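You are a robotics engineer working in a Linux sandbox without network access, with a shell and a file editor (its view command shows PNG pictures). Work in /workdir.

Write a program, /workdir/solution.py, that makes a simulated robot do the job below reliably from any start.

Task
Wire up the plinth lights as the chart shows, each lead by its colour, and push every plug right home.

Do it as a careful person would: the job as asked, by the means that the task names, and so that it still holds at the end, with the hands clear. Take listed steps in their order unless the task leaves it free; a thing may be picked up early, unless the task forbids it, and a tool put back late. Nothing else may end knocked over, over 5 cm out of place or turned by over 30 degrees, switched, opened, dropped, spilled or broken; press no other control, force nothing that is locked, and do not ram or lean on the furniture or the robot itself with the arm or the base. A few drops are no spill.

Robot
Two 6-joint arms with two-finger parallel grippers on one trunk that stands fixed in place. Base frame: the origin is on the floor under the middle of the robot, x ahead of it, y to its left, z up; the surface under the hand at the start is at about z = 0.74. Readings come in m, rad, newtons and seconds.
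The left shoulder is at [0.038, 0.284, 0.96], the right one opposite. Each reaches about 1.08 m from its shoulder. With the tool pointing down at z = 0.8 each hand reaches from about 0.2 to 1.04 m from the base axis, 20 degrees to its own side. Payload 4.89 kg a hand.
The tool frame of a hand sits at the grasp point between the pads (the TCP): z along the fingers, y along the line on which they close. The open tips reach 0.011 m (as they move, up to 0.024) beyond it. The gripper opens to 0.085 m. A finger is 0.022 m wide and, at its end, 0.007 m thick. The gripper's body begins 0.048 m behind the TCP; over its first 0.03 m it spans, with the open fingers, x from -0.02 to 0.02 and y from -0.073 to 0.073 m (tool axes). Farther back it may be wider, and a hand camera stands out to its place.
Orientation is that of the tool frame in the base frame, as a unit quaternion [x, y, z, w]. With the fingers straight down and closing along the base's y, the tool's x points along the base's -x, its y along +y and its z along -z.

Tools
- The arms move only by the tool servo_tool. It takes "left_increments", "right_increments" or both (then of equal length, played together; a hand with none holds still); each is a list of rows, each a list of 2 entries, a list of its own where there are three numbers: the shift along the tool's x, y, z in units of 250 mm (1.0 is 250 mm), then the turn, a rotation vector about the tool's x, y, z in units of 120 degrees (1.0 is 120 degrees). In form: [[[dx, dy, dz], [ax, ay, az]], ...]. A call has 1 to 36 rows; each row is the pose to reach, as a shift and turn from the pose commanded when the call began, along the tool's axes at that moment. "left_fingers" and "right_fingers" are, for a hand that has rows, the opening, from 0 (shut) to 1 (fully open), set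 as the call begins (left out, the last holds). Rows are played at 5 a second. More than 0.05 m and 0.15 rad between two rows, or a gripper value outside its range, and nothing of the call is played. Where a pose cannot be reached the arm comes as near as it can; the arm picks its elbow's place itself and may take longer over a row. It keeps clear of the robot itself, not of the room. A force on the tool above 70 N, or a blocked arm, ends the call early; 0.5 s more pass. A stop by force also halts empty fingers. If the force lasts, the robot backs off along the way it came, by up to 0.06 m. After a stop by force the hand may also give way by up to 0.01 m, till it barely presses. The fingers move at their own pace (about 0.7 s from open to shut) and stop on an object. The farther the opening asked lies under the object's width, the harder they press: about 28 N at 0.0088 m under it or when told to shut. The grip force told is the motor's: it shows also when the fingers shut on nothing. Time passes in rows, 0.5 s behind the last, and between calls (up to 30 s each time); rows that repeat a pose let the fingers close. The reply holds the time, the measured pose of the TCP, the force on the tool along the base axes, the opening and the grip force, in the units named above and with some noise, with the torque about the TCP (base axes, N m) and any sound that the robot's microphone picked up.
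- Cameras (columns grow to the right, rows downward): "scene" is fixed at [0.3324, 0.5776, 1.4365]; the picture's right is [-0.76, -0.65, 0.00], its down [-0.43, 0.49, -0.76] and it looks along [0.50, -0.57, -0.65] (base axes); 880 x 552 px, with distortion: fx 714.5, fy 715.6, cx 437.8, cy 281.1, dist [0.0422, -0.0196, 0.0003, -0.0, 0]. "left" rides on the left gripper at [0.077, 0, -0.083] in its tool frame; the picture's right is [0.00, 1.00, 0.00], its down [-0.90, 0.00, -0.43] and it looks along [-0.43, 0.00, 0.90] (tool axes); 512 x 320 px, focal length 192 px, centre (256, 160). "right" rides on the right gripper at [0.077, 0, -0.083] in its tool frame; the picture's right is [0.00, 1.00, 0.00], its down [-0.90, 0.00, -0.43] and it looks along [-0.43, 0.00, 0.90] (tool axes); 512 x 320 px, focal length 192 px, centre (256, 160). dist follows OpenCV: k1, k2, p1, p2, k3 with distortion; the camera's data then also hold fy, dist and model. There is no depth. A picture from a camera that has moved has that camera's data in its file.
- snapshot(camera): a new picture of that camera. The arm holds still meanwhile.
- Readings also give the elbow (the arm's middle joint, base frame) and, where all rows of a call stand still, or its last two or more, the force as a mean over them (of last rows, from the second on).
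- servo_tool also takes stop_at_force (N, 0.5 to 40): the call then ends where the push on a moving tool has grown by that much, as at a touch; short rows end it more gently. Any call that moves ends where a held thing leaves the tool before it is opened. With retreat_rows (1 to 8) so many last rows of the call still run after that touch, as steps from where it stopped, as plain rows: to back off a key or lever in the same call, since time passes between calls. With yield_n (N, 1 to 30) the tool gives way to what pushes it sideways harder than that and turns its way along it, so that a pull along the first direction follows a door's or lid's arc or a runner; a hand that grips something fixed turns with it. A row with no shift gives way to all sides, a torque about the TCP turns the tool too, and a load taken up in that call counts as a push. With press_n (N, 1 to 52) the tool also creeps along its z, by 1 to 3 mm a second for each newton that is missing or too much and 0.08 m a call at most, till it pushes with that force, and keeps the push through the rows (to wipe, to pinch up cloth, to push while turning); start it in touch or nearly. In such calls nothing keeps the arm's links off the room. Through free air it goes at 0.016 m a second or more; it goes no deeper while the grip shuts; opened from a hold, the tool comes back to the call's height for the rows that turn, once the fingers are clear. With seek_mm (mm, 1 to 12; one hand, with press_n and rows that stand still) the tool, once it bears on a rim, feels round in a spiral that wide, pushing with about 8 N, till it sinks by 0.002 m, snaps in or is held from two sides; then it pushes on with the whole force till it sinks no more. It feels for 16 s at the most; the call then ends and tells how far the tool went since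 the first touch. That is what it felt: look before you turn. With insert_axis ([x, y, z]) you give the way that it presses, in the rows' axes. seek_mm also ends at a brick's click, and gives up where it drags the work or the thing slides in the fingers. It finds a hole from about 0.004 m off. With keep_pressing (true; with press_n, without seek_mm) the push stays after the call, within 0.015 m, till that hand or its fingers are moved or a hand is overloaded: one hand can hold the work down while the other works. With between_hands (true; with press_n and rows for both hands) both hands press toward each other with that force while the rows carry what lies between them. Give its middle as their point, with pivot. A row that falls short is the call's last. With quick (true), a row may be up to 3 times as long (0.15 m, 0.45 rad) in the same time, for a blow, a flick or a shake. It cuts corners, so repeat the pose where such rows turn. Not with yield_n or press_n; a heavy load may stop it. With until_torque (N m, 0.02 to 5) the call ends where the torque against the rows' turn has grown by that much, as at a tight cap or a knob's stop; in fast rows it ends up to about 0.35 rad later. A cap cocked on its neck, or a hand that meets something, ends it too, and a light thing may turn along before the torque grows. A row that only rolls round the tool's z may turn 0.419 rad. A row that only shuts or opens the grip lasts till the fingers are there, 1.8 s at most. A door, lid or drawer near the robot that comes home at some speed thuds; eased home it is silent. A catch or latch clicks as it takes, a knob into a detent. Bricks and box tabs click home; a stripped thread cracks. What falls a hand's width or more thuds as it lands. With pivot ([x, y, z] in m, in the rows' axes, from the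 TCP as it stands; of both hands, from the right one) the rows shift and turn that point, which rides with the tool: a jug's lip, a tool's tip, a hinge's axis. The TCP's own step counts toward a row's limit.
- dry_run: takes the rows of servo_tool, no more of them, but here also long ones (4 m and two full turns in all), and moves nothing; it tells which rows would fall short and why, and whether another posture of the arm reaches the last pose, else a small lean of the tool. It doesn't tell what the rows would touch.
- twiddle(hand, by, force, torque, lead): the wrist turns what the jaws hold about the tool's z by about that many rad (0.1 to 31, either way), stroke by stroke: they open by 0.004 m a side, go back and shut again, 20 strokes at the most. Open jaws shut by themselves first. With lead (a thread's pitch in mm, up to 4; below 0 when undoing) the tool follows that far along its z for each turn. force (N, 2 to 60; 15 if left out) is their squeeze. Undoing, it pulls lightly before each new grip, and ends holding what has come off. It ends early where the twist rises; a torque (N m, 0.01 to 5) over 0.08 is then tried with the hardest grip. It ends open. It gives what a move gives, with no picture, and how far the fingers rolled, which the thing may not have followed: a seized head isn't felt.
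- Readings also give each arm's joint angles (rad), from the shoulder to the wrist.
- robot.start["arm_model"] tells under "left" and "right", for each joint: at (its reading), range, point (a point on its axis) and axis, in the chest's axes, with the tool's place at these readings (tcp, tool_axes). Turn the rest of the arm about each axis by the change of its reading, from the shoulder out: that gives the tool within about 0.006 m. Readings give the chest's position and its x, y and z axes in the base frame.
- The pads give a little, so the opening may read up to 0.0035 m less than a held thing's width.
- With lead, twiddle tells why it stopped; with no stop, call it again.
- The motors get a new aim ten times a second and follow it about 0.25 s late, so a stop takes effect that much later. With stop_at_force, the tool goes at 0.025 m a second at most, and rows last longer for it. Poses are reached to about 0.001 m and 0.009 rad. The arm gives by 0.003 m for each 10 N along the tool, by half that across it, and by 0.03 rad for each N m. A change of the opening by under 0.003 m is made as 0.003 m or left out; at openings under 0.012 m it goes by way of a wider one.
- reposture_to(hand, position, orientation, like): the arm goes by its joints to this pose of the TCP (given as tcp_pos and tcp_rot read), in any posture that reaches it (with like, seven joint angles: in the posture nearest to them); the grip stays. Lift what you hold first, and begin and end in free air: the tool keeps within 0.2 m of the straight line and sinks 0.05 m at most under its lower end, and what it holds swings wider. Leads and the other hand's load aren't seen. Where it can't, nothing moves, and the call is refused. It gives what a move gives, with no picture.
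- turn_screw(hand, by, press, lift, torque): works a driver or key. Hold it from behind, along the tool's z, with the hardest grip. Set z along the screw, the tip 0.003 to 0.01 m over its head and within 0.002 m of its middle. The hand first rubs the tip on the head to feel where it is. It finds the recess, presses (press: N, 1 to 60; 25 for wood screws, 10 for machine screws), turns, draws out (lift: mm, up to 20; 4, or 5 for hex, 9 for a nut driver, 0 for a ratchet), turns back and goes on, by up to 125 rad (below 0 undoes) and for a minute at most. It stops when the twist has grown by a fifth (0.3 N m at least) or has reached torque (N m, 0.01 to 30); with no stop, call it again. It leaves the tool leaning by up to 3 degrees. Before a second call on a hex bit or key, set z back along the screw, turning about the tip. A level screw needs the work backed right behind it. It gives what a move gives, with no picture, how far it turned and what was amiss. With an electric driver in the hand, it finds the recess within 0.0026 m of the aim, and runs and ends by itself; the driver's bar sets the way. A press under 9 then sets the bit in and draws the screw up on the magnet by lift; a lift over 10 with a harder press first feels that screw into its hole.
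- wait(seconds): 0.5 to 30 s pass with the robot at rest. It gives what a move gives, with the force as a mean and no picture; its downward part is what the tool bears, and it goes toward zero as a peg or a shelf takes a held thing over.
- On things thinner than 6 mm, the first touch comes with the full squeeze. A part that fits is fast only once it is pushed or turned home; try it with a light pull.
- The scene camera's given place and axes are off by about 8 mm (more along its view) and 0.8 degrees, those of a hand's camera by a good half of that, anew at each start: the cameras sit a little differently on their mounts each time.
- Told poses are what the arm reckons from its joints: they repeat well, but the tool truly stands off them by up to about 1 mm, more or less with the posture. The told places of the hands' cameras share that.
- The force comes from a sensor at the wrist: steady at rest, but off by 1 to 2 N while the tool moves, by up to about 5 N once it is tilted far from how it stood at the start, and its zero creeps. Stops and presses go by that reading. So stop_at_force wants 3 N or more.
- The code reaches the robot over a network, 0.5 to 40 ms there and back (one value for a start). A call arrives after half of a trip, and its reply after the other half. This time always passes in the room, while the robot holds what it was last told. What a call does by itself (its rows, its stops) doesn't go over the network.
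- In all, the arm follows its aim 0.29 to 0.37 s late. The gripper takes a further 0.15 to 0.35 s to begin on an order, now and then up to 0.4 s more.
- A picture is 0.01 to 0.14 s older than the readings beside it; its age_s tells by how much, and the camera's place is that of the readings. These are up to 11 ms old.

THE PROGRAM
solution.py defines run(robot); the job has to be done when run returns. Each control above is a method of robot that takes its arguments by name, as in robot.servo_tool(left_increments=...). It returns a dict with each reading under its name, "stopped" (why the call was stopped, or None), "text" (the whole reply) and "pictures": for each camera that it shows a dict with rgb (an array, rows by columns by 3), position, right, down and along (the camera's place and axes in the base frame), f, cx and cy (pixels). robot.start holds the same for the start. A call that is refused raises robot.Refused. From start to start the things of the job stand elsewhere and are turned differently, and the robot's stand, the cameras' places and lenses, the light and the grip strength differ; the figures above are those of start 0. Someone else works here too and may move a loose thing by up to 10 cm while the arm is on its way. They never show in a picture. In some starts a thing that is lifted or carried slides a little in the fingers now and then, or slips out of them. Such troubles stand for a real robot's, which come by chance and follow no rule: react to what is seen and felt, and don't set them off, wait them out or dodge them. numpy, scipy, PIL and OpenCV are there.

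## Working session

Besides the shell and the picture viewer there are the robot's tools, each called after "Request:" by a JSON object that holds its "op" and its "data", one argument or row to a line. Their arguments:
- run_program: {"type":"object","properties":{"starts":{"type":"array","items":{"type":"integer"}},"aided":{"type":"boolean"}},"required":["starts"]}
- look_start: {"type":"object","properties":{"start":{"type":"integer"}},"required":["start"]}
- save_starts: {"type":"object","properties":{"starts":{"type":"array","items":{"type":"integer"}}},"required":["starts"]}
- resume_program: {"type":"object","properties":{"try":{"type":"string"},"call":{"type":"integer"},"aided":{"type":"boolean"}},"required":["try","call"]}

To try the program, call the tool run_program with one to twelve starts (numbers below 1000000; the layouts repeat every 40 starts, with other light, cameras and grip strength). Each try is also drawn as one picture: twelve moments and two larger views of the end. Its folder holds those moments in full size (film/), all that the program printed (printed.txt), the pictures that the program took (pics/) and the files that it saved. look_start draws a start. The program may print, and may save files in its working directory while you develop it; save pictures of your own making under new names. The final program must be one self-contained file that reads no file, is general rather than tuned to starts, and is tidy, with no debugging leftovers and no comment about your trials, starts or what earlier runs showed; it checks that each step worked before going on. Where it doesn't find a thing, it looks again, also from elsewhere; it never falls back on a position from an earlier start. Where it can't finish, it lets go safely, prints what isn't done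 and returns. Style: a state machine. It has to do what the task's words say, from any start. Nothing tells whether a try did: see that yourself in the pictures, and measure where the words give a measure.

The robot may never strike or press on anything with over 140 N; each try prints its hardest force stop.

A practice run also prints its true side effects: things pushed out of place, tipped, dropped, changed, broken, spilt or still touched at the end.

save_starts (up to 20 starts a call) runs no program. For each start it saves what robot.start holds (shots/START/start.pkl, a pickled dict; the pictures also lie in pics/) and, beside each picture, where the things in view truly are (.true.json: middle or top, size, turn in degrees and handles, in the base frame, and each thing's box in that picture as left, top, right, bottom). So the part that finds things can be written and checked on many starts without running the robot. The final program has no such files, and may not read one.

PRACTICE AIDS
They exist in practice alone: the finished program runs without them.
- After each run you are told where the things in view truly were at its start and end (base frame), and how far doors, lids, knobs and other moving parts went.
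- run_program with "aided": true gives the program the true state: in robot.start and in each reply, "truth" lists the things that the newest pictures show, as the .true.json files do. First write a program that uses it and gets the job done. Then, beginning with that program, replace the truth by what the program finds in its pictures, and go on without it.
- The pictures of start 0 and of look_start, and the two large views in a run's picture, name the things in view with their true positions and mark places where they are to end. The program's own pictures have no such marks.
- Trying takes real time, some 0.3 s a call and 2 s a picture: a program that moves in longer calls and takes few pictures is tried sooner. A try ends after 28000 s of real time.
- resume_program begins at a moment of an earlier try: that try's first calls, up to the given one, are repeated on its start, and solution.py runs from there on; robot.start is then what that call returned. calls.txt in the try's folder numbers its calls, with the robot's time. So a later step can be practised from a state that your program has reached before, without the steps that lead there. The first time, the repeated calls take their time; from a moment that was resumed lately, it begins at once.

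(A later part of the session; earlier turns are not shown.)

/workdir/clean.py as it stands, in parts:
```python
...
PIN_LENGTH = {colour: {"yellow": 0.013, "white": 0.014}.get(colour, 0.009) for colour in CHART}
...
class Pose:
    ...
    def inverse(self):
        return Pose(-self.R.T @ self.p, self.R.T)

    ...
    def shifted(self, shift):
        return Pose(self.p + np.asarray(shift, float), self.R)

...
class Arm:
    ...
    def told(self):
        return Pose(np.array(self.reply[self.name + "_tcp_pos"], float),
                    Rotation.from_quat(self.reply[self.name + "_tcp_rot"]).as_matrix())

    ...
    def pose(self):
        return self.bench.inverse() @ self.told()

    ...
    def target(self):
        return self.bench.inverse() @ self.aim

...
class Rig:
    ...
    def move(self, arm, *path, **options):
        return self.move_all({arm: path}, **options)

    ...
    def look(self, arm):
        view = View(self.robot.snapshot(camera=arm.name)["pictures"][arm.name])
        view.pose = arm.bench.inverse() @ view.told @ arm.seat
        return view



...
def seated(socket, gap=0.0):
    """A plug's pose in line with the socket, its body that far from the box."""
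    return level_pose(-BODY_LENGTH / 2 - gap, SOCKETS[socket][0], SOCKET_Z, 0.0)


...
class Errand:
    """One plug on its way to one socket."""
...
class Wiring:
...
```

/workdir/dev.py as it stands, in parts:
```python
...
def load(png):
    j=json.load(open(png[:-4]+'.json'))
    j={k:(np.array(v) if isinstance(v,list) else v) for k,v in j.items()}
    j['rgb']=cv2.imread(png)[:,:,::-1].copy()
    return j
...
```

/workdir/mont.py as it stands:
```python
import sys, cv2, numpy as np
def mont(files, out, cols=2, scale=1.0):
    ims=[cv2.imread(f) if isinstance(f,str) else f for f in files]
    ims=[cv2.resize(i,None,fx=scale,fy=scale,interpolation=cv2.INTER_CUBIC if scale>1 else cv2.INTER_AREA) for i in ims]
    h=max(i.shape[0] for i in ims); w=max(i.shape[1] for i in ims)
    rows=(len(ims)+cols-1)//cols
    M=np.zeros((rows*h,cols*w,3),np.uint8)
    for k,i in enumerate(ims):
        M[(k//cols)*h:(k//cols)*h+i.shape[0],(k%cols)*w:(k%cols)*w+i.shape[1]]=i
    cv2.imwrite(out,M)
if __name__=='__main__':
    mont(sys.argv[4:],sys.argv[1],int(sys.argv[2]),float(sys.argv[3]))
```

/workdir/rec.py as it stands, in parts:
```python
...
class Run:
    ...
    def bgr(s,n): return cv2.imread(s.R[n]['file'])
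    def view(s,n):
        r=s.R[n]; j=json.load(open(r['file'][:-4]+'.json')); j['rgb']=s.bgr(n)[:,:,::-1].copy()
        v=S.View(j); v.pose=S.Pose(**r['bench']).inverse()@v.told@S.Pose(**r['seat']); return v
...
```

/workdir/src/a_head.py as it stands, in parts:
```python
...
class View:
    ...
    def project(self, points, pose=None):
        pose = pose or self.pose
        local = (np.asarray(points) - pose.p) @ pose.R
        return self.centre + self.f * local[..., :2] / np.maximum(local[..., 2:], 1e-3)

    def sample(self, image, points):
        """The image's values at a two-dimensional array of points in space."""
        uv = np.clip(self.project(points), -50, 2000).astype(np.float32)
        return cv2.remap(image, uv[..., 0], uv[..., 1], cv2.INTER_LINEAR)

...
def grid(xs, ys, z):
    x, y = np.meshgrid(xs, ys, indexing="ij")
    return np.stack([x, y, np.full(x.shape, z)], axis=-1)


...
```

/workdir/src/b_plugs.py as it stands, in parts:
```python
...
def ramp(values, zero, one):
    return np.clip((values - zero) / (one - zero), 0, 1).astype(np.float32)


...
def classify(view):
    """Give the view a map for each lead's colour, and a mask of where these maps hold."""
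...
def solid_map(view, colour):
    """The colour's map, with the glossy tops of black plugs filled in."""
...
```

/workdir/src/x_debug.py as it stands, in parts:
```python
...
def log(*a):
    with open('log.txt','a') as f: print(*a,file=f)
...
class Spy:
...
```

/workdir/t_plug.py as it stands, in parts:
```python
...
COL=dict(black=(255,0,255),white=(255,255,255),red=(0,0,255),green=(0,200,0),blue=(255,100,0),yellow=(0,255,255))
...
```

View /workdir/v/a.png

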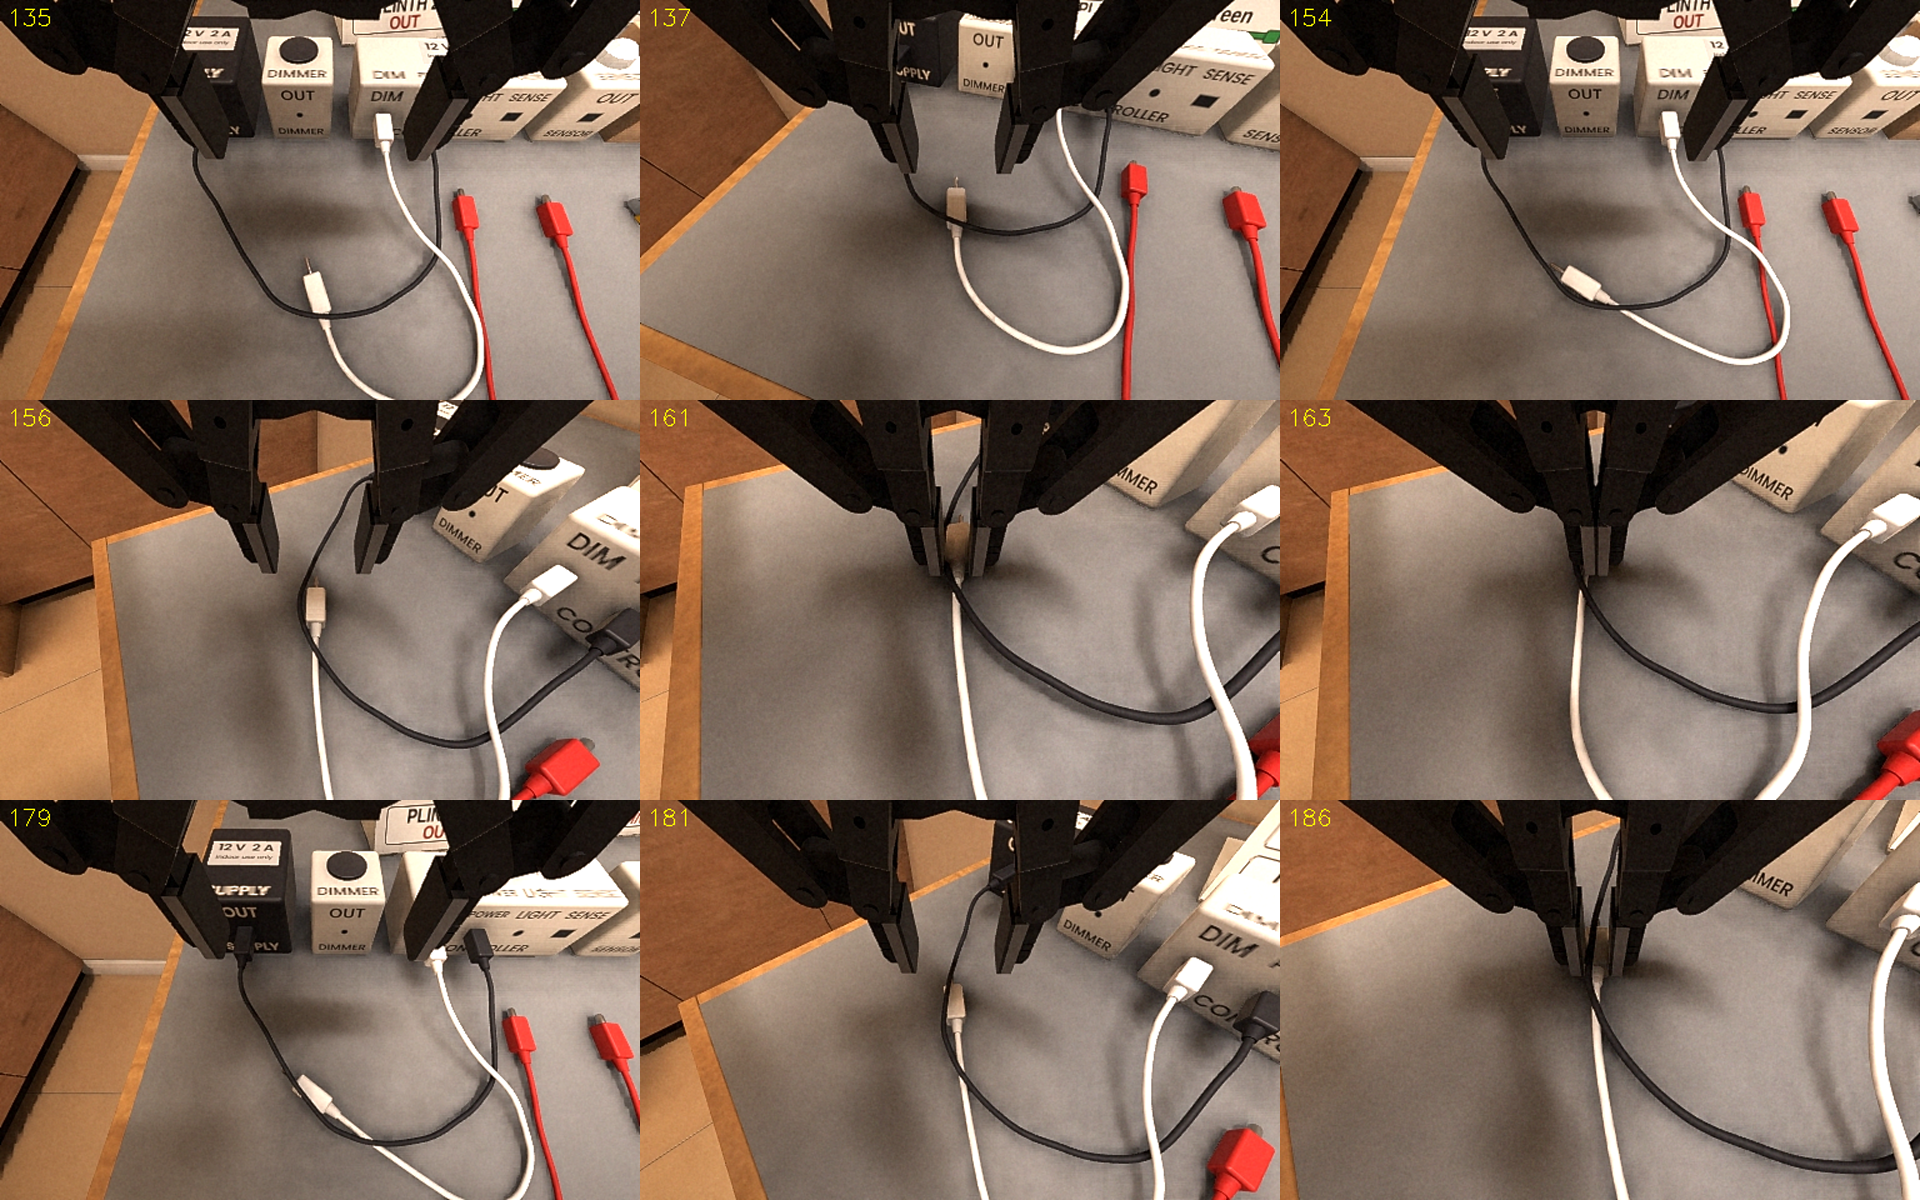

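```bash
cd /workdir && cat runs/008_start9/log.txt | sed 's/stopped in row.*as much as was asked.*/STOP/' | cut -c1-170 | grep -v "look true" | awk '!/tcp/ || /STOP|stopped/' | head -120; python3 rec.py 008_start9 3 1.25 19 20 56 57 92 93 128 129 432
```

```text
find_row[1-0] -> CALIBRATE (0.6s) 
calibrate[1-15] -> SURVEY (0.7s) 
survey[16-21] -> INSPECT (3.4s) white -> CONTROLLER DIM left lean 0.15 plug [-118.5, 263.5, 6.5] [10.0, -0.0, 0.0]
inspect[22-29] -> GRASP (0.8s) plug [-119.8, 264.0, 9.6] [10.7, 0.4, 5.4] open 0.022 land [0.0, -0.0, -0.0] cost 0.1 z 26.9
grasp[30-34] -> CARRY (0.0s) 
carry[35-38] -> INSERT (0.0s) 
    40 t=48 tcp [-33.3, 162.1, 66.2] F [-1.6, 0.1, -0.9] w 12.7 g 34.8 STOP
    45 t=54 tcp [-27.4, 161.5, 54.4] F [2.7, -2.0, -0.4] w 12.7 g 34.4 STOP
    46 t=55 tcp [-24.7, 161.7, 54.6] F [0.1, -1.1, -1.4] w 12.7 g 34.4 STOP
    47 t=57 tcp [-24.2, 161.9, 54.4] F [-1.3, -0.5, -1.3] w 12.7 g 34.6 STOP
insert[39-49] -> RELEASE (0.1s) 
release[50-51] -> SURVEY (0.0s) 
survey[52-57] -> INSPECT (3.4s) black -> SUPPLY OUT left lean 0.15 plug [-72.0, 97.0, 6.5] [10.0, -0.0, 0.0]
inspect[58-65] -> GRASP (0.9s) plug [-70.4, 97.6, 1.4] [7.9, -0.4, -2.6] open 0.019 land [-3.0, 25.0, 0.0] cost 6.5 z 26.9
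grasp[66-70] -> CARRY (0.0s) 
carry[71-74] -> INSERT (0.0s) 
    76 t=99 tcp [-27.4, 314.9, 66.3] F [-0.7, 0.5, -0.4] w 12.7 g 34.6 STOP
    81 t=104 tcp [-23.4, 314.8, 54.5] F [2.0, -0.3, -1.8] w 12.7 g 34.9 STOP
    82 t=106 tcp [-22.3, 314.7, 54.4] F [1.2, -0.4, -0.6] w 12.7 g 34.9 STOP
    83 t=107 tcp [-21.8, 314.7, 54.5] F [1.0, 0.0, -1.1] w 12.7 g 34.9 STOP
insert[75-85] -> RELEASE (0.1s) 
release[86-87] -> SURVEY (0.0s) 
survey[88-93] -> INSPECT (3.5s) black -> CONTROLLER POWER left lean 0.15 plug [-52.5, 44.5, 6.5] [-40.0, -0.0, 0.0]
inspect[94-101] -> GRASP (1.0s) plug [-52.6, 44.8, 3.6] [-43.1, 0.1, 6.4] open 0.019 land [-20.0, -22.0, -0.0] cost 38.0 z 30.4
    104 t=138 tcp [-54.7, 47.7, 38.1] F [-0.8, 0.1, 1.4] w 18.7 g 0.0 STOP
grasp[102-104] -> RELEASE (0.0s) 
release[105-106] -> SURVEY (0.0s) 
survey[107-112] -> INSPECT (3.6s) black -> CONTROLLER POWER left lean 0.15 plug [-52.5, 43.0, 6.5] [-40.0, -0.0, 0.0]
inspect[113-120] -> GRASP (1.1s) plug [-53.1, 45.2, 4.3] [-43.7, -0.0, 6.3] open 0.019 land [-21.0, -22.0, -0.0] cost 37.0 z 30.4
    123 t=168 tcp [-55.5, 48.3, 38.0] F [-0.4, -0.1, 0.3] w 18.7 g 0.1 STOP
grasp[121-123] -> RELEASE (0.0s) 
release[124-125] -> SURVEY (0.0s) 
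survey[126-131] -> INSPECT (3.7s) black -> CONTROLLER POWER left lean 0.15 plug [-52.5, 43.0, 6.5] [-40.0, -0.0, 0.0]
inspect[132-139] -> GRASP (1.0s) plug [-53.3, 45.2, 4.6] [-44.8, -0.1, -0.1] open 0.019 land [-21.0, -21.0, -0.0] cost 36.1 z 30.4
    142 t=198 tcp [-55.8, 47.6, 38.2] F [-0.1, 0.4, 0.2] w 19.2 g 0.0 STOP
grasp[140-142] -> RELEASE (0.0s) 
release[143-144] -> SURVEY (0.0s) 
survey[145-150] -> INSPECT (3.7s) black -> CONTROLLER POWER left lean 0.15 plug [-52.5, 44.5, 6.5] [-40.0, -0.0, 0.0]
inspect[151-158] -> GRASP (1.0s) plug [-53.5, 45.3, 4.8] [-44.5, -0.1, 3.1] open 0.019 land [-21.0, -21.0, -0.0] cost 35.6 z 30.4
    161 t=228 tcp [-55.7, 48.0, 38.4] F [0.3, 0.0, 1.2] w 18.7 g 0.1 STOP
grasp[159-161] -> RELEASE (0.0s) 
release[162-163] -> SURVEY (0.0s) 
survey[164-169] -> INSPECT (3.7s) black -> CONTROLLER POWER left lean 0.15 plug [-52.5, 44.5, 6.5] [-40.0, -0.0, 0.0]
inspect[170-177] -> GRASP (1.0s) plug [-53.7, 45.2, 4.7] [-45.8, -0.1, 0.0] open 0.019 land [-22.0, -21.0, -0.0] cost 34.6 z 30.4
    180 t=258 tcp [-56.3, 47.1, 38.2] F [0.3, 0.0, 0.8] w 19.2 g 0.1 STOP
grasp[178-180] -> RELEASE (0.0s) 
release[181-182] -> SURVEY (0.0s) 
survey[183-188] -> INSPECT (3.8s) black -> CONTROLLER POWER left lean 0.15 plug [-55.5, 43.0, 6.5] [-50.0, -0.0, 0.0]
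inspect[189-196] -> GRASP (1.0s) plug [-54.3, 45.9, 5.2] [-47.8, -0.5, 0.1] open 0.019 land [-22.0, -20.0, -0.0] cost 27.7 z 26.9
    199 t=289 tcp [-56.2, 48.4, 31.8] F [-0.1, 0.7, 0.8] w 18.7 g 0.1 STOP
grasp[197-201] -> CARRY (0.0s) 
carry[202-205] -> INSERT (0.0s) 
    207 t=299 tcp [-28.1, 124.1, 71.0] F [-0.7, 0.4, -1.1] w 12.7 g 34.8 STOP
    212 t=304 tcp [-23.8, 123.6, 59.5] F [2.5, 0.4, 0.1] w 12.7 g 34.9 STOP
    213 t=306 tcp [-21.6, 123.8, 59.3] F [4.5, 0.4, -1.2] w 12.7 g 34.8 STOP
    214 t=308 tcp [-18.4, 123.5, 59.4] F [-1.8, 0.8, -1.1] w 12.7 g 34.6 STOP
insert[206-216] -> RELEASE (0.1s) 
release[217-218] -> SURVEY (0.0s) 
survey[219-224] -> INSPECT (3.2s) white -> CONTROLLER DIM left lean 0.15 plug [-132.0, 313.0, 6.5] [-120.0, -0.0, 0.0]
inspect[225-232] -> GRASP (0.9s) plug [-125.9, 327.7, 8.1] [62.3, -0.4, -0.1] open 0.022 land [18.0, -9.0, -0.0] cost 0.9 z 26.9
grasp[233-237] -> CARRY (0.0s) 
carry[238-241] -> INSERT (0.0s) 
    243 t=350 tcp [-31.5, 161.4, 66.9] F [-1.0, 1.5, -0.7] w 13.2 g 35.0 STOP
    248 t=354 tcp [-34.4, 162.4, 62.4] F [-0.8, -0.0, 1.3] w 12.7 g 35.0 STOP
    249 t=356 tcp [-30.2, 161.8, 62.8] F [-1.2, 0.6, 1.8] w 12.7 g 34.5 STOP
    250 t=357 tcp [-30.2, 161.7, 62.8] F [-1.6, 0.6, 2.7] w 12.7 g 34.6 STOP
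insert[242-252] -> RELEASE (0.1s) 
release[253-254] -> SURVEY (0.0s) 
survey[255-260] -> INSPECT (3.3s) red -> PLINTH 1 IN right lean 0.15 plug [-102.0, -6.5, 6.5] [-50.0, -0.0, 0.0]
inspect[261-268] -> GRASP (0.9s) plug [-101.8, -7.6, 6.4] [-48.5, -0.0, 0.0] open 0.022 land [15.0, 13.0, 0.0] cost 0.6 z 26.9
grasp[269-273] -> CARRY (0.0s) 
carry[274-277] -> INSERT (0.0s) 
    279 t=397 tcp [-29.4, -94.3, 66.1] F [-0.0, 0.3, -0.3] w 12.7 g 34.6 STOP
    284 t=402 tcp [-26.8, -93.9, 54.6] F [1.0, -0.8, 0.1] w 12.7 g 35.1 STOP
    285 t=404 tcp [-24.4, -94.4, 54.6] F [1.3, 0.3, -0.1] w 12.7 g 35.4 STOP
    286 t=405 tcp [-21.7, -94.4, 54.6] F [8.0, -0.2, -1.2] w 12.7 g 34.7 STOP
insert[278-288] -> RELEASE (0.1s) 
release[289-290] -> SURVEY (0.0s) 
survey[291-296] -> INSPECT (3.1s) red -> CONTROLLER LIGHT left lean 0.22 plug [-18.0, -89.0, 6.5] [0.0, -0.0, 0.0]
inspect[297-302] -> SURVEY (0.3s) 
survey[303-308] -> INSPECT (3.1s) red -> CONTROLLER LIGHT left lean 0.22 plug [-18.0, -89.0, 6.5] [0.0, -0.0, 0.0]
inspect[309-314] -> SURVEY (0.3s) 
survey[315-320] -> INSPECT (3.0s) red -> CONTROLLER LIGHT left lean 0.22 plug [-18.0, -89.0, 6.5] [0.0, -0.0, 0.0]
inspect[321-326] -> SURVEY (0.3s) 
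survey[327-332] -> INSPECT (3.0s) red -> CONTROLLER LIGHT left lean 0.22 plug [-18.0, -89.0, 6.5] [0.0, -0.0, 0.0]
inspect[333-338] -> SURVEY (0.3s) 
survey[339-344] -> INSPECT (3.0s) red -> CONTROLLER LIGHT left lean 0.22 plug [-18.0, -89.0, 6.5] [0.0, -0.0, 0.0]
inspect[345-350] -> SURVEY (0.3s) 
survey[351-356] -> INSPECT (3.1s) red -> CONTROLLER LIGHT left lean 0.22 plug [-18.0, -89.0, 6.5] [0.0, -0.0, 0.0]
inspect[357-362] -> SURVEY (0.3s) 
survey[363-368] -> INSPECT (3.1s) red -> CONTROLLER LIGHT left lean 0.22 plug [-18.0, -89.0, 6.5] [0.0, -0.0, 0.0]
inspect[369-374] -> SURVEY (0.3s) 
survey[375-380] -> INSPECT (3.1s) red -> CONTROLLER LIGHT left lean 0.22 plug [-19.5, -89.0, 6.5] [0.0, -0.0, 0.0]
inspect[381-386] -> SURVEY (0.3s) 
survey[387-392] -> INSPECT (3.2s) red -> CONTROLLER LIGHT left lean 0.22 plug [-18.0, -89.0, 6.5] [0.0, -0.0, 0.0]
inspect[393-398] -> SURVEY (0.3s) 
survey[399-404] -> INSPECT (3.0s) red -> CONTROLLER LIGHT left lean 0.22 plug [-19.5, -89.0, 6.5] [0.0, -0.0, 0.0]
inspect[405-410] -> SURVEY (0.3s) 
survey[411-416] -> INSPECT (3.1s) red -> CONTROLLER LIGHT left lean 0.22 plug [-16.5, -89.0, 6.5] [0.0, -0.0, 0.0]
inspect[417-422] -> SURVEY (0.3s) 
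survey[423-428] -> INSPECT (2.9s) red -> CONTROLLER LIGHT left lean 0.22 plug [-18.0, -89.0, 6.5] [0.0, -0.0, 0.0]
inspect[429-434] -> SURVEY (0.3s) 
survey[435-434] -> FINISH (0.0s) red -> CONTROLLER LIGHT left lean 0.22 plug [-18.0, -89.0, 6.5] [0.0, -0.0, 0.0]
finish[435-435] -> DONE (0.0s) Traceback (most recent call last):
  File "/workdir/rec.py", line 28, in <module>
    im=r.bgr(n); im=np.clip(im.astype(float)*min(2,120/np.median(im[:170])),0,255).astype(np.uint8)[::-1,::-1].copy()
  File "/workdir/rec.py", line 12, in bgr
    def bgr(s,n): return cv2.imread(s.R[n]['file'])
                                    ~~~^^^
KeyError: 19
```

View /workdir/runs/008_start9/film.png

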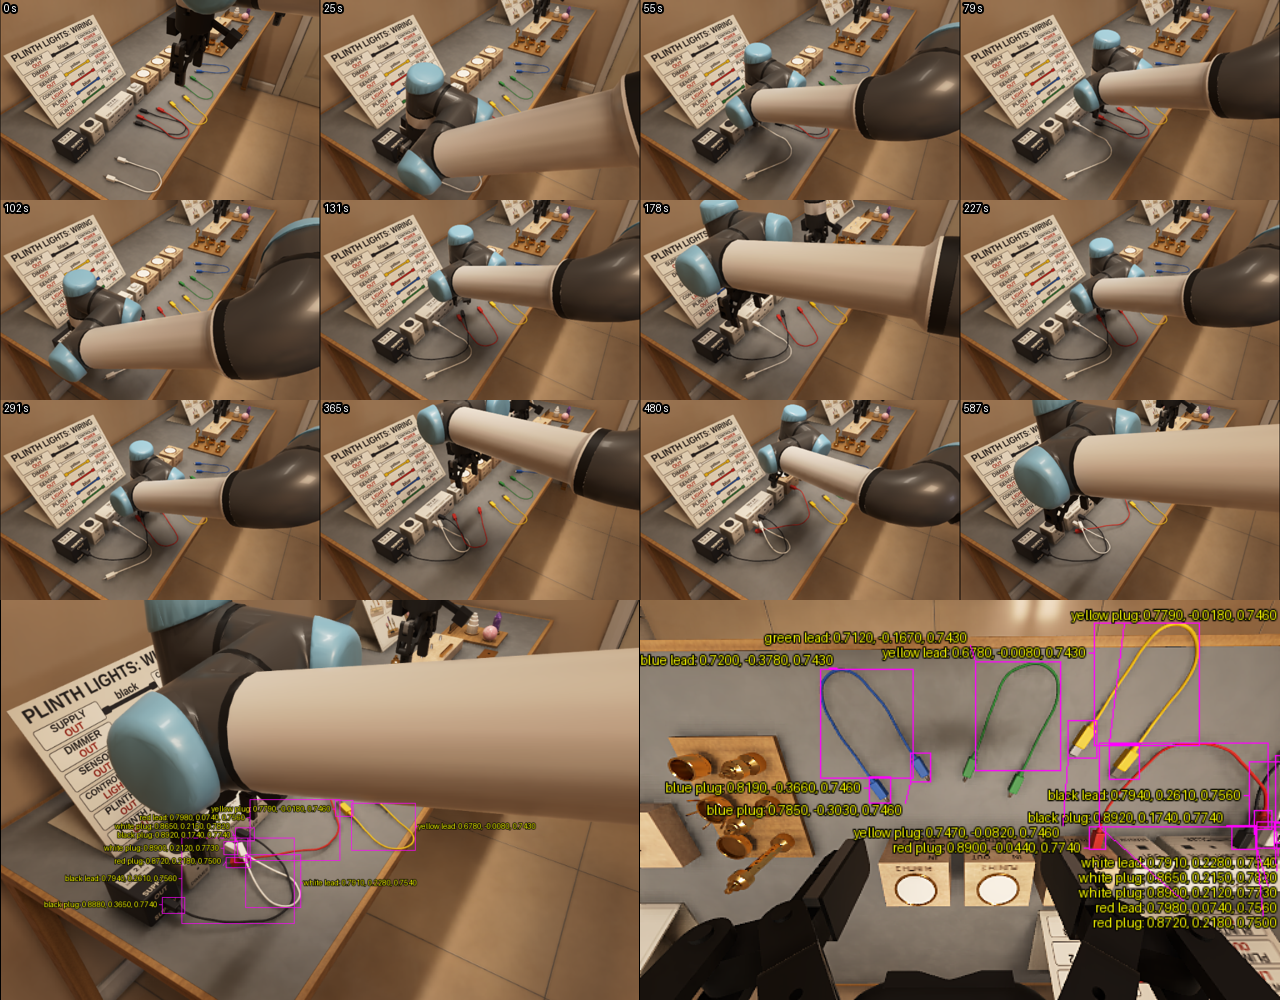

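```bash
cd /workdir && cat > t1.py <<'EOF'
from rec import *
ims=[]
for d,ns in (('008_start4',[34,38,41,44,48,106,110,113,116,120]),('008_start9',[34,38,41,44,48,273,277,280,283,287]),('008_start9',[70,74,77,80,84,201,205,208,211,215])):
    r=Run(d)
    for n in ns:
        im=r.bgr(n); im=np.clip((im/255.*min(2,120/np.median(im[:170])))**0.7*255,0,255).astype(np.uint8)[::-1,::-1][70:200,216:296].copy()
        im=cv2.resize(im,None,fx=2.4,fy=2.4,interpolation=cv2.INTER_CUBIC)
        cv2.putText(im,str(n),(5,20),0,0.6,(0,255,255),1); ims.append(im)
mont(ims,'v/a.png',10,1)
EOF
python3 t1.py
```

```text
(no output)
```

View /workdir/v/a.png

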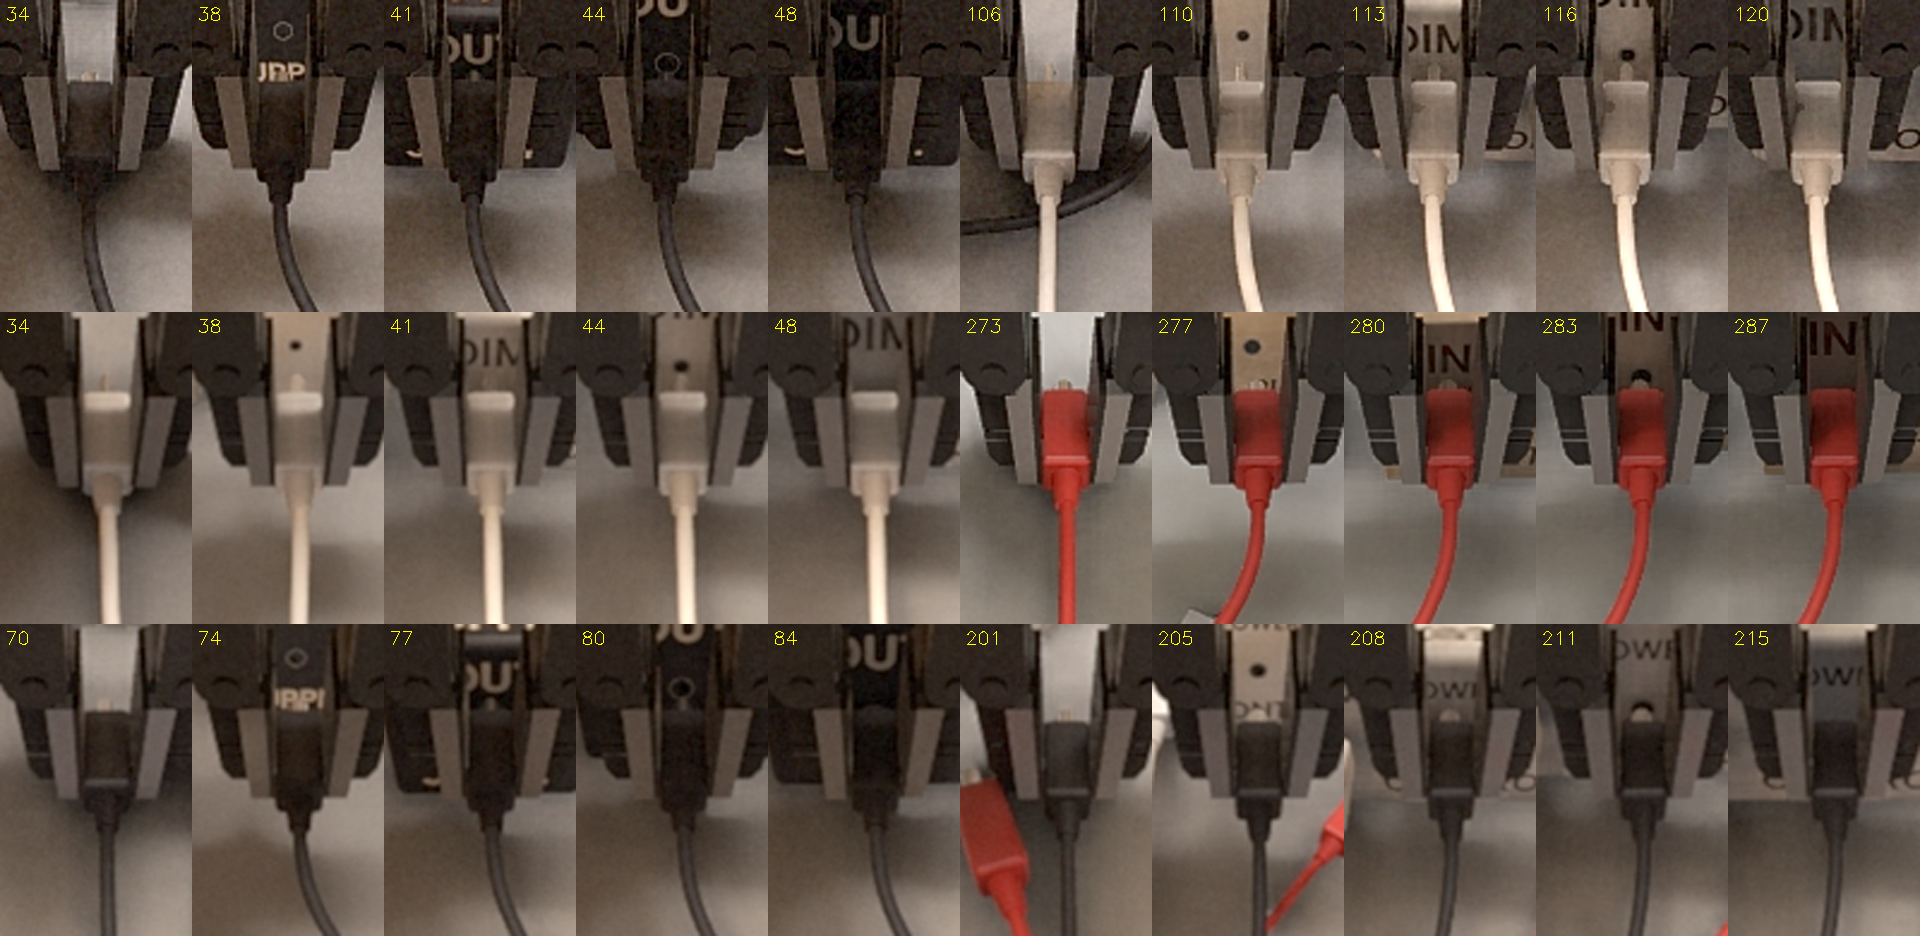

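```bash
cd /workdir && cat > t2.py <<'EOF'
from rec import *
from t_plug import COL
import time
def relief(views,centre):
    step=0.0015
    span=np.arange(-0.075,0.0751,step); zs=np.arange(0,0.056,0.002)
    cells=np.concatenate([S.grid(span,span,z) for z in zs])+[*centre[:2],0]
    uv=[np.clip(v.project(cells),-50,2000).astype(np.float32) for v in views]
    samp=lambda im,k: cv2.remap(im,uv[k][...,0],uv[k][...,1],cv2.INTER_LINEAR)
    out={}
    for name in S.CHART:
        tot=0;wt=0
        for k,v in enumerate(views):
            own=S.solid_map(v,name)
            if name=='black': own=own*S.ramp(v.contrast,0.75,0.55)
            oth=np.clip(sum(v.colours[n] for n in S.CHART if n not in(name,'black'))+ (v.colours['black']*S.ramp(v.contrast,0.6,0.45) if name!='black' else 0),0,1)
            known=(v.usable if name in('black','white','yellow') else v.free)*(1-oth*(1-own))
            bl=cv2.GaussianBlur(own,(0,0),0.9)
            w=samp(known.astype(np.float32),k); tot=tot+w*np.log(samp(bl,k)+0.05); wt=wt+w
        sc=np.exp((tot+0.3*np.log(0.05))/(wt+0.3))*(wt>1.7)
        sc=sc.reshape(len(zs),len(span),len(span))
        sb=ndimage.gaussian_filter(sc,(0.5,1,1))
        best=sc.max(0); w=np.maximum(sb-0.85*sb.max(0),0)+1e-9
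        out[name]=(best,(w*zs[:,None,None]).sum(0)/w.sum(0))
    return out
from scipy import ndimage
if __name__=='__main__':
  ims=[]
  for d,ns in (('008_start4',[23,25,27,29]),('008_start4',[131,133,135,137]),('008_start4',[150,152,154,156]),('008_start4',[175,177,179,181]),('008_start9',[59,61,63,65]),('008_start9',[95,97,99,101])):
    r=Run(d); V=[r.view(n) for n in ns]
    for v in V: S.classify(v)
    c=r.R[ns[-1]]['plug']['p']; t=time.time()
    o=relief(V,c); print(time.time()-t)
    sp=np.arange(-0.075,0.0751,0.0015)
    ims.append(np.clip(V[2].sample(V[2].rgb,S.grid(sp+c[0],sp+c[1],0.008))*1.4,0,255).astype(np.uint8)[::-1,::-1,::-1])
    ims.append(np.clip(sum((o[k][0][...,None]>0.42)*np.array(COL[k]) for k in o),0,255).astype(np.uint8)[::-1,::-1])
    H=np.max([np.where(o[k][0]>0.42,o[k][1],-1) for k in o],0)
    im=cv2.applyColorMap(np.clip(H/0.04*255,0,255).astype(np.uint8),cv2.COLORMAP_JET); im[H<0]=0
    ims.append(im[::-1,::-1])
  mont(ims,'v/a.png',6,3)
EOF
python3 t2.py
```

```text
0.17801642417907715
0.16320371627807617
0.169813871383667
0.15665888786315918
0.17202472686767578
0.16134119033813477
```

View /workdir/v/a.png

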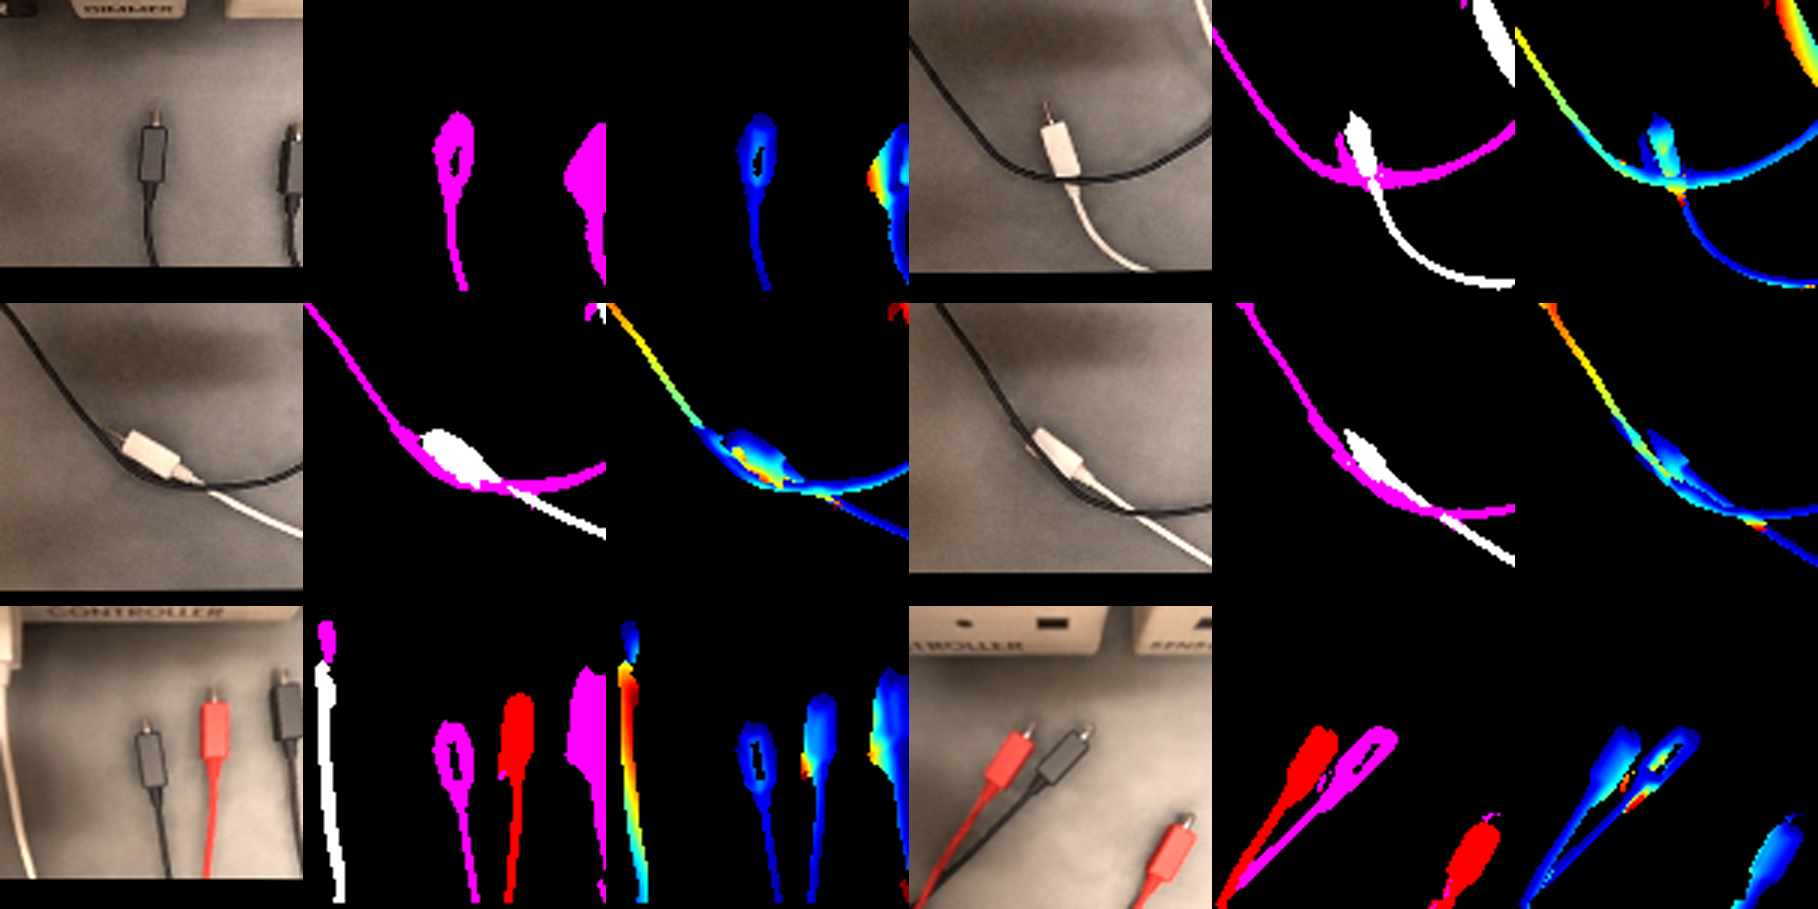

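```bash
cd /workdir && cat > src/x_seek.py <<'EOF'
def run(robot):
    R=pickle.load(open('/workdir/runs/008_start4/rec.pkl','rb')); r=[x for x in R if x['n']==110][0]
    first=pickle.load(open('/workdir/shots/4/start.pkl','rb'))
    spy=Spy(robot); now=robot.start; spy.start=first
    job=Wiring(spy); spy.job=job; spy.state='x'; rig=job.rig; a=job.left
    for arm in rig.arms.values(): arm.reply=now; arm.aim=arm.told()
    a.bench=Pose(**r['bench']); a.seat=Pose(**r['seat'])
    e=job.errand=Errand(r['colour'],r['socket'],Pose(**r['plug']),a,0.15,None,Pose(**r['held']))
    grip=e.held.inverse(); pin=PIN_LENGTH[e.colour]
    before=seated(e.socket,pin+0.004)@grip
    for dy,dz in ((0,0.001),(0,0.0017),(0,0.0025),(0,-0.001),(0,-0.0017),(0,-0.0025),(0.0012,0),(0.002,0),(-0.0012,0),(-0.002,0)):
        b=before.shifted([0,dy,dz]); log('offset',dy,dz)
        rig.move(a,b,step=0.01); a.aim=a.told(); rig.move(a,b)
        rig.move(a,b.shifted([0.008,0,0]),step=0.001,stop_at_force=8,in_touch=True)
        rig.move(a,b,step=0.004)
    for dy,dz in ((0,0.003),(0.003,-0.003)):
        b=before.shifted([0.003,dy,dz]); log('seek',dy,dz)
        rig.move(a,b.shifted([-0.003,0,0]),step=0.01); rig.move(a,b)
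        rig.move(a,a.target,in_touch=True,press_n=12,seek_mm=6,insert_axis=(a.target.R.T@[1,0,0]).tolist())
        rig.look(a)
        log(a.reply['text'])
        a.aim=a.told()
        rig.move(a,a.pose.shifted([-0.018,0,0]),step=0.002)
        rig.look(a)
    rig.move(a,before); rig.move(a,before)
    rig.move(a,before.shifted([0.04,0,0]),step=0.0012,stop_at_force=35,in_touch=True); log(a.reply['text'])
    rig.look(a)
    rig.move(a,a.target,in_touch=True,press_n=45,insert_axis=(a.target.R.T@[1,0,0]).tolist(),rest=10); log(a.reply['text'])
    rig.look(a)
EOF
cat clean.py src/x_debug.py src/x_seek.py > solution.py; python3 -c "import solution"; sed -n 108,111p runs/008_start4/calls.txt
```

```text
108 137.5 s snapshot
109 139.1 s servo_tool
110 139.1 s snapshot
111 141.0 s servo_tool
```

Request:
{"op": "resume_program", "data": {
  "try": "runs/008_start4",
  "call": 109,
  "aided": true
}}

```text
start 4: the program ran to its end; ended at 237 s after 58 calls; force stops 0; side effects: pl white lead b is still touched; picture: runs/009_start4/film.png
truly, at the start (base frame, m): black lead middle [0.731, 0.221, 0.743]; black plug middle [0.836, 0.272, 0.746], turned -95.0 degrees; black plug middle [0.829, 0.2, 0.746], turned -95.0 degrees; white lead middle [0.643, 0.237, 0.743]; white plug middle [0.738, 0.273, 0.746], turned -90.0 degrees; white plug middle [0.738, 0.201, 0.747], turned -90.0 degrees; yellow lead middle [0.731, -0.068, 0.743]; yellow plug middle [0.816, -0.013, 0.746], turned -78.0 degrees; yellow plug middle [0.831, -0.083, 0.746], turned -78.0 degrees; red lead middle [0.716, 0.116, 0.743]; red plug middle [0.826, 0.144, 0.746], turned -94.0 degrees; red plug middle [0.82, 0.072, 0.746], turned -94.0 degrees; blue lead middle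 [0.656, -0.209, 0.743]; blue plug middle [0.744, -0.164, 0.746], turned -84.0 degrees; blue plug middle [0.752, -0.235, 0.746], turned -84.0 degrees; green lead middle [0.757, -0.158, 0.743]
truly, at the end (base frame, m): black lead middle [0.798, 0.257, 0.759]; black plug middle [0.892, 0.365, 0.774], turned -90.0 degrees; black plug middle [0.892, 0.174, 0.774], turned -90.0 degrees; white lead middle [0.768, 0.19, 0.753]; white plug middle [0.769, 0.278, 0.746], turned -44.0 degrees; white plug middle [0.894, 0.212, 0.774], turned -90.0 degrees; yellow lead middle [0.731, -0.068, 0.743]; yellow plug middle [0.816, -0.013, 0.746], turned -78.0 degrees; yellow plug middle [0.831, -0.083, 0.746], turned -78.0 degrees; red lead middle [0.716, 0.116, 0.743]; red plug middle [0.826, 0.144, 0.746], turned -94.0 degrees; red plug middle [0.82, 0.072, 0.746], turned -94.0 degrees; blue lead middle [0.656, -0.209, 0.743]; blue plug middle [0.744, -0.164, 0.746], turned -84.0 degrees; blue plug middle [0.752, -0.235, 0.746], turned -84.0 degrees; green lead middle [0.757, -0.158, 0.743]
```

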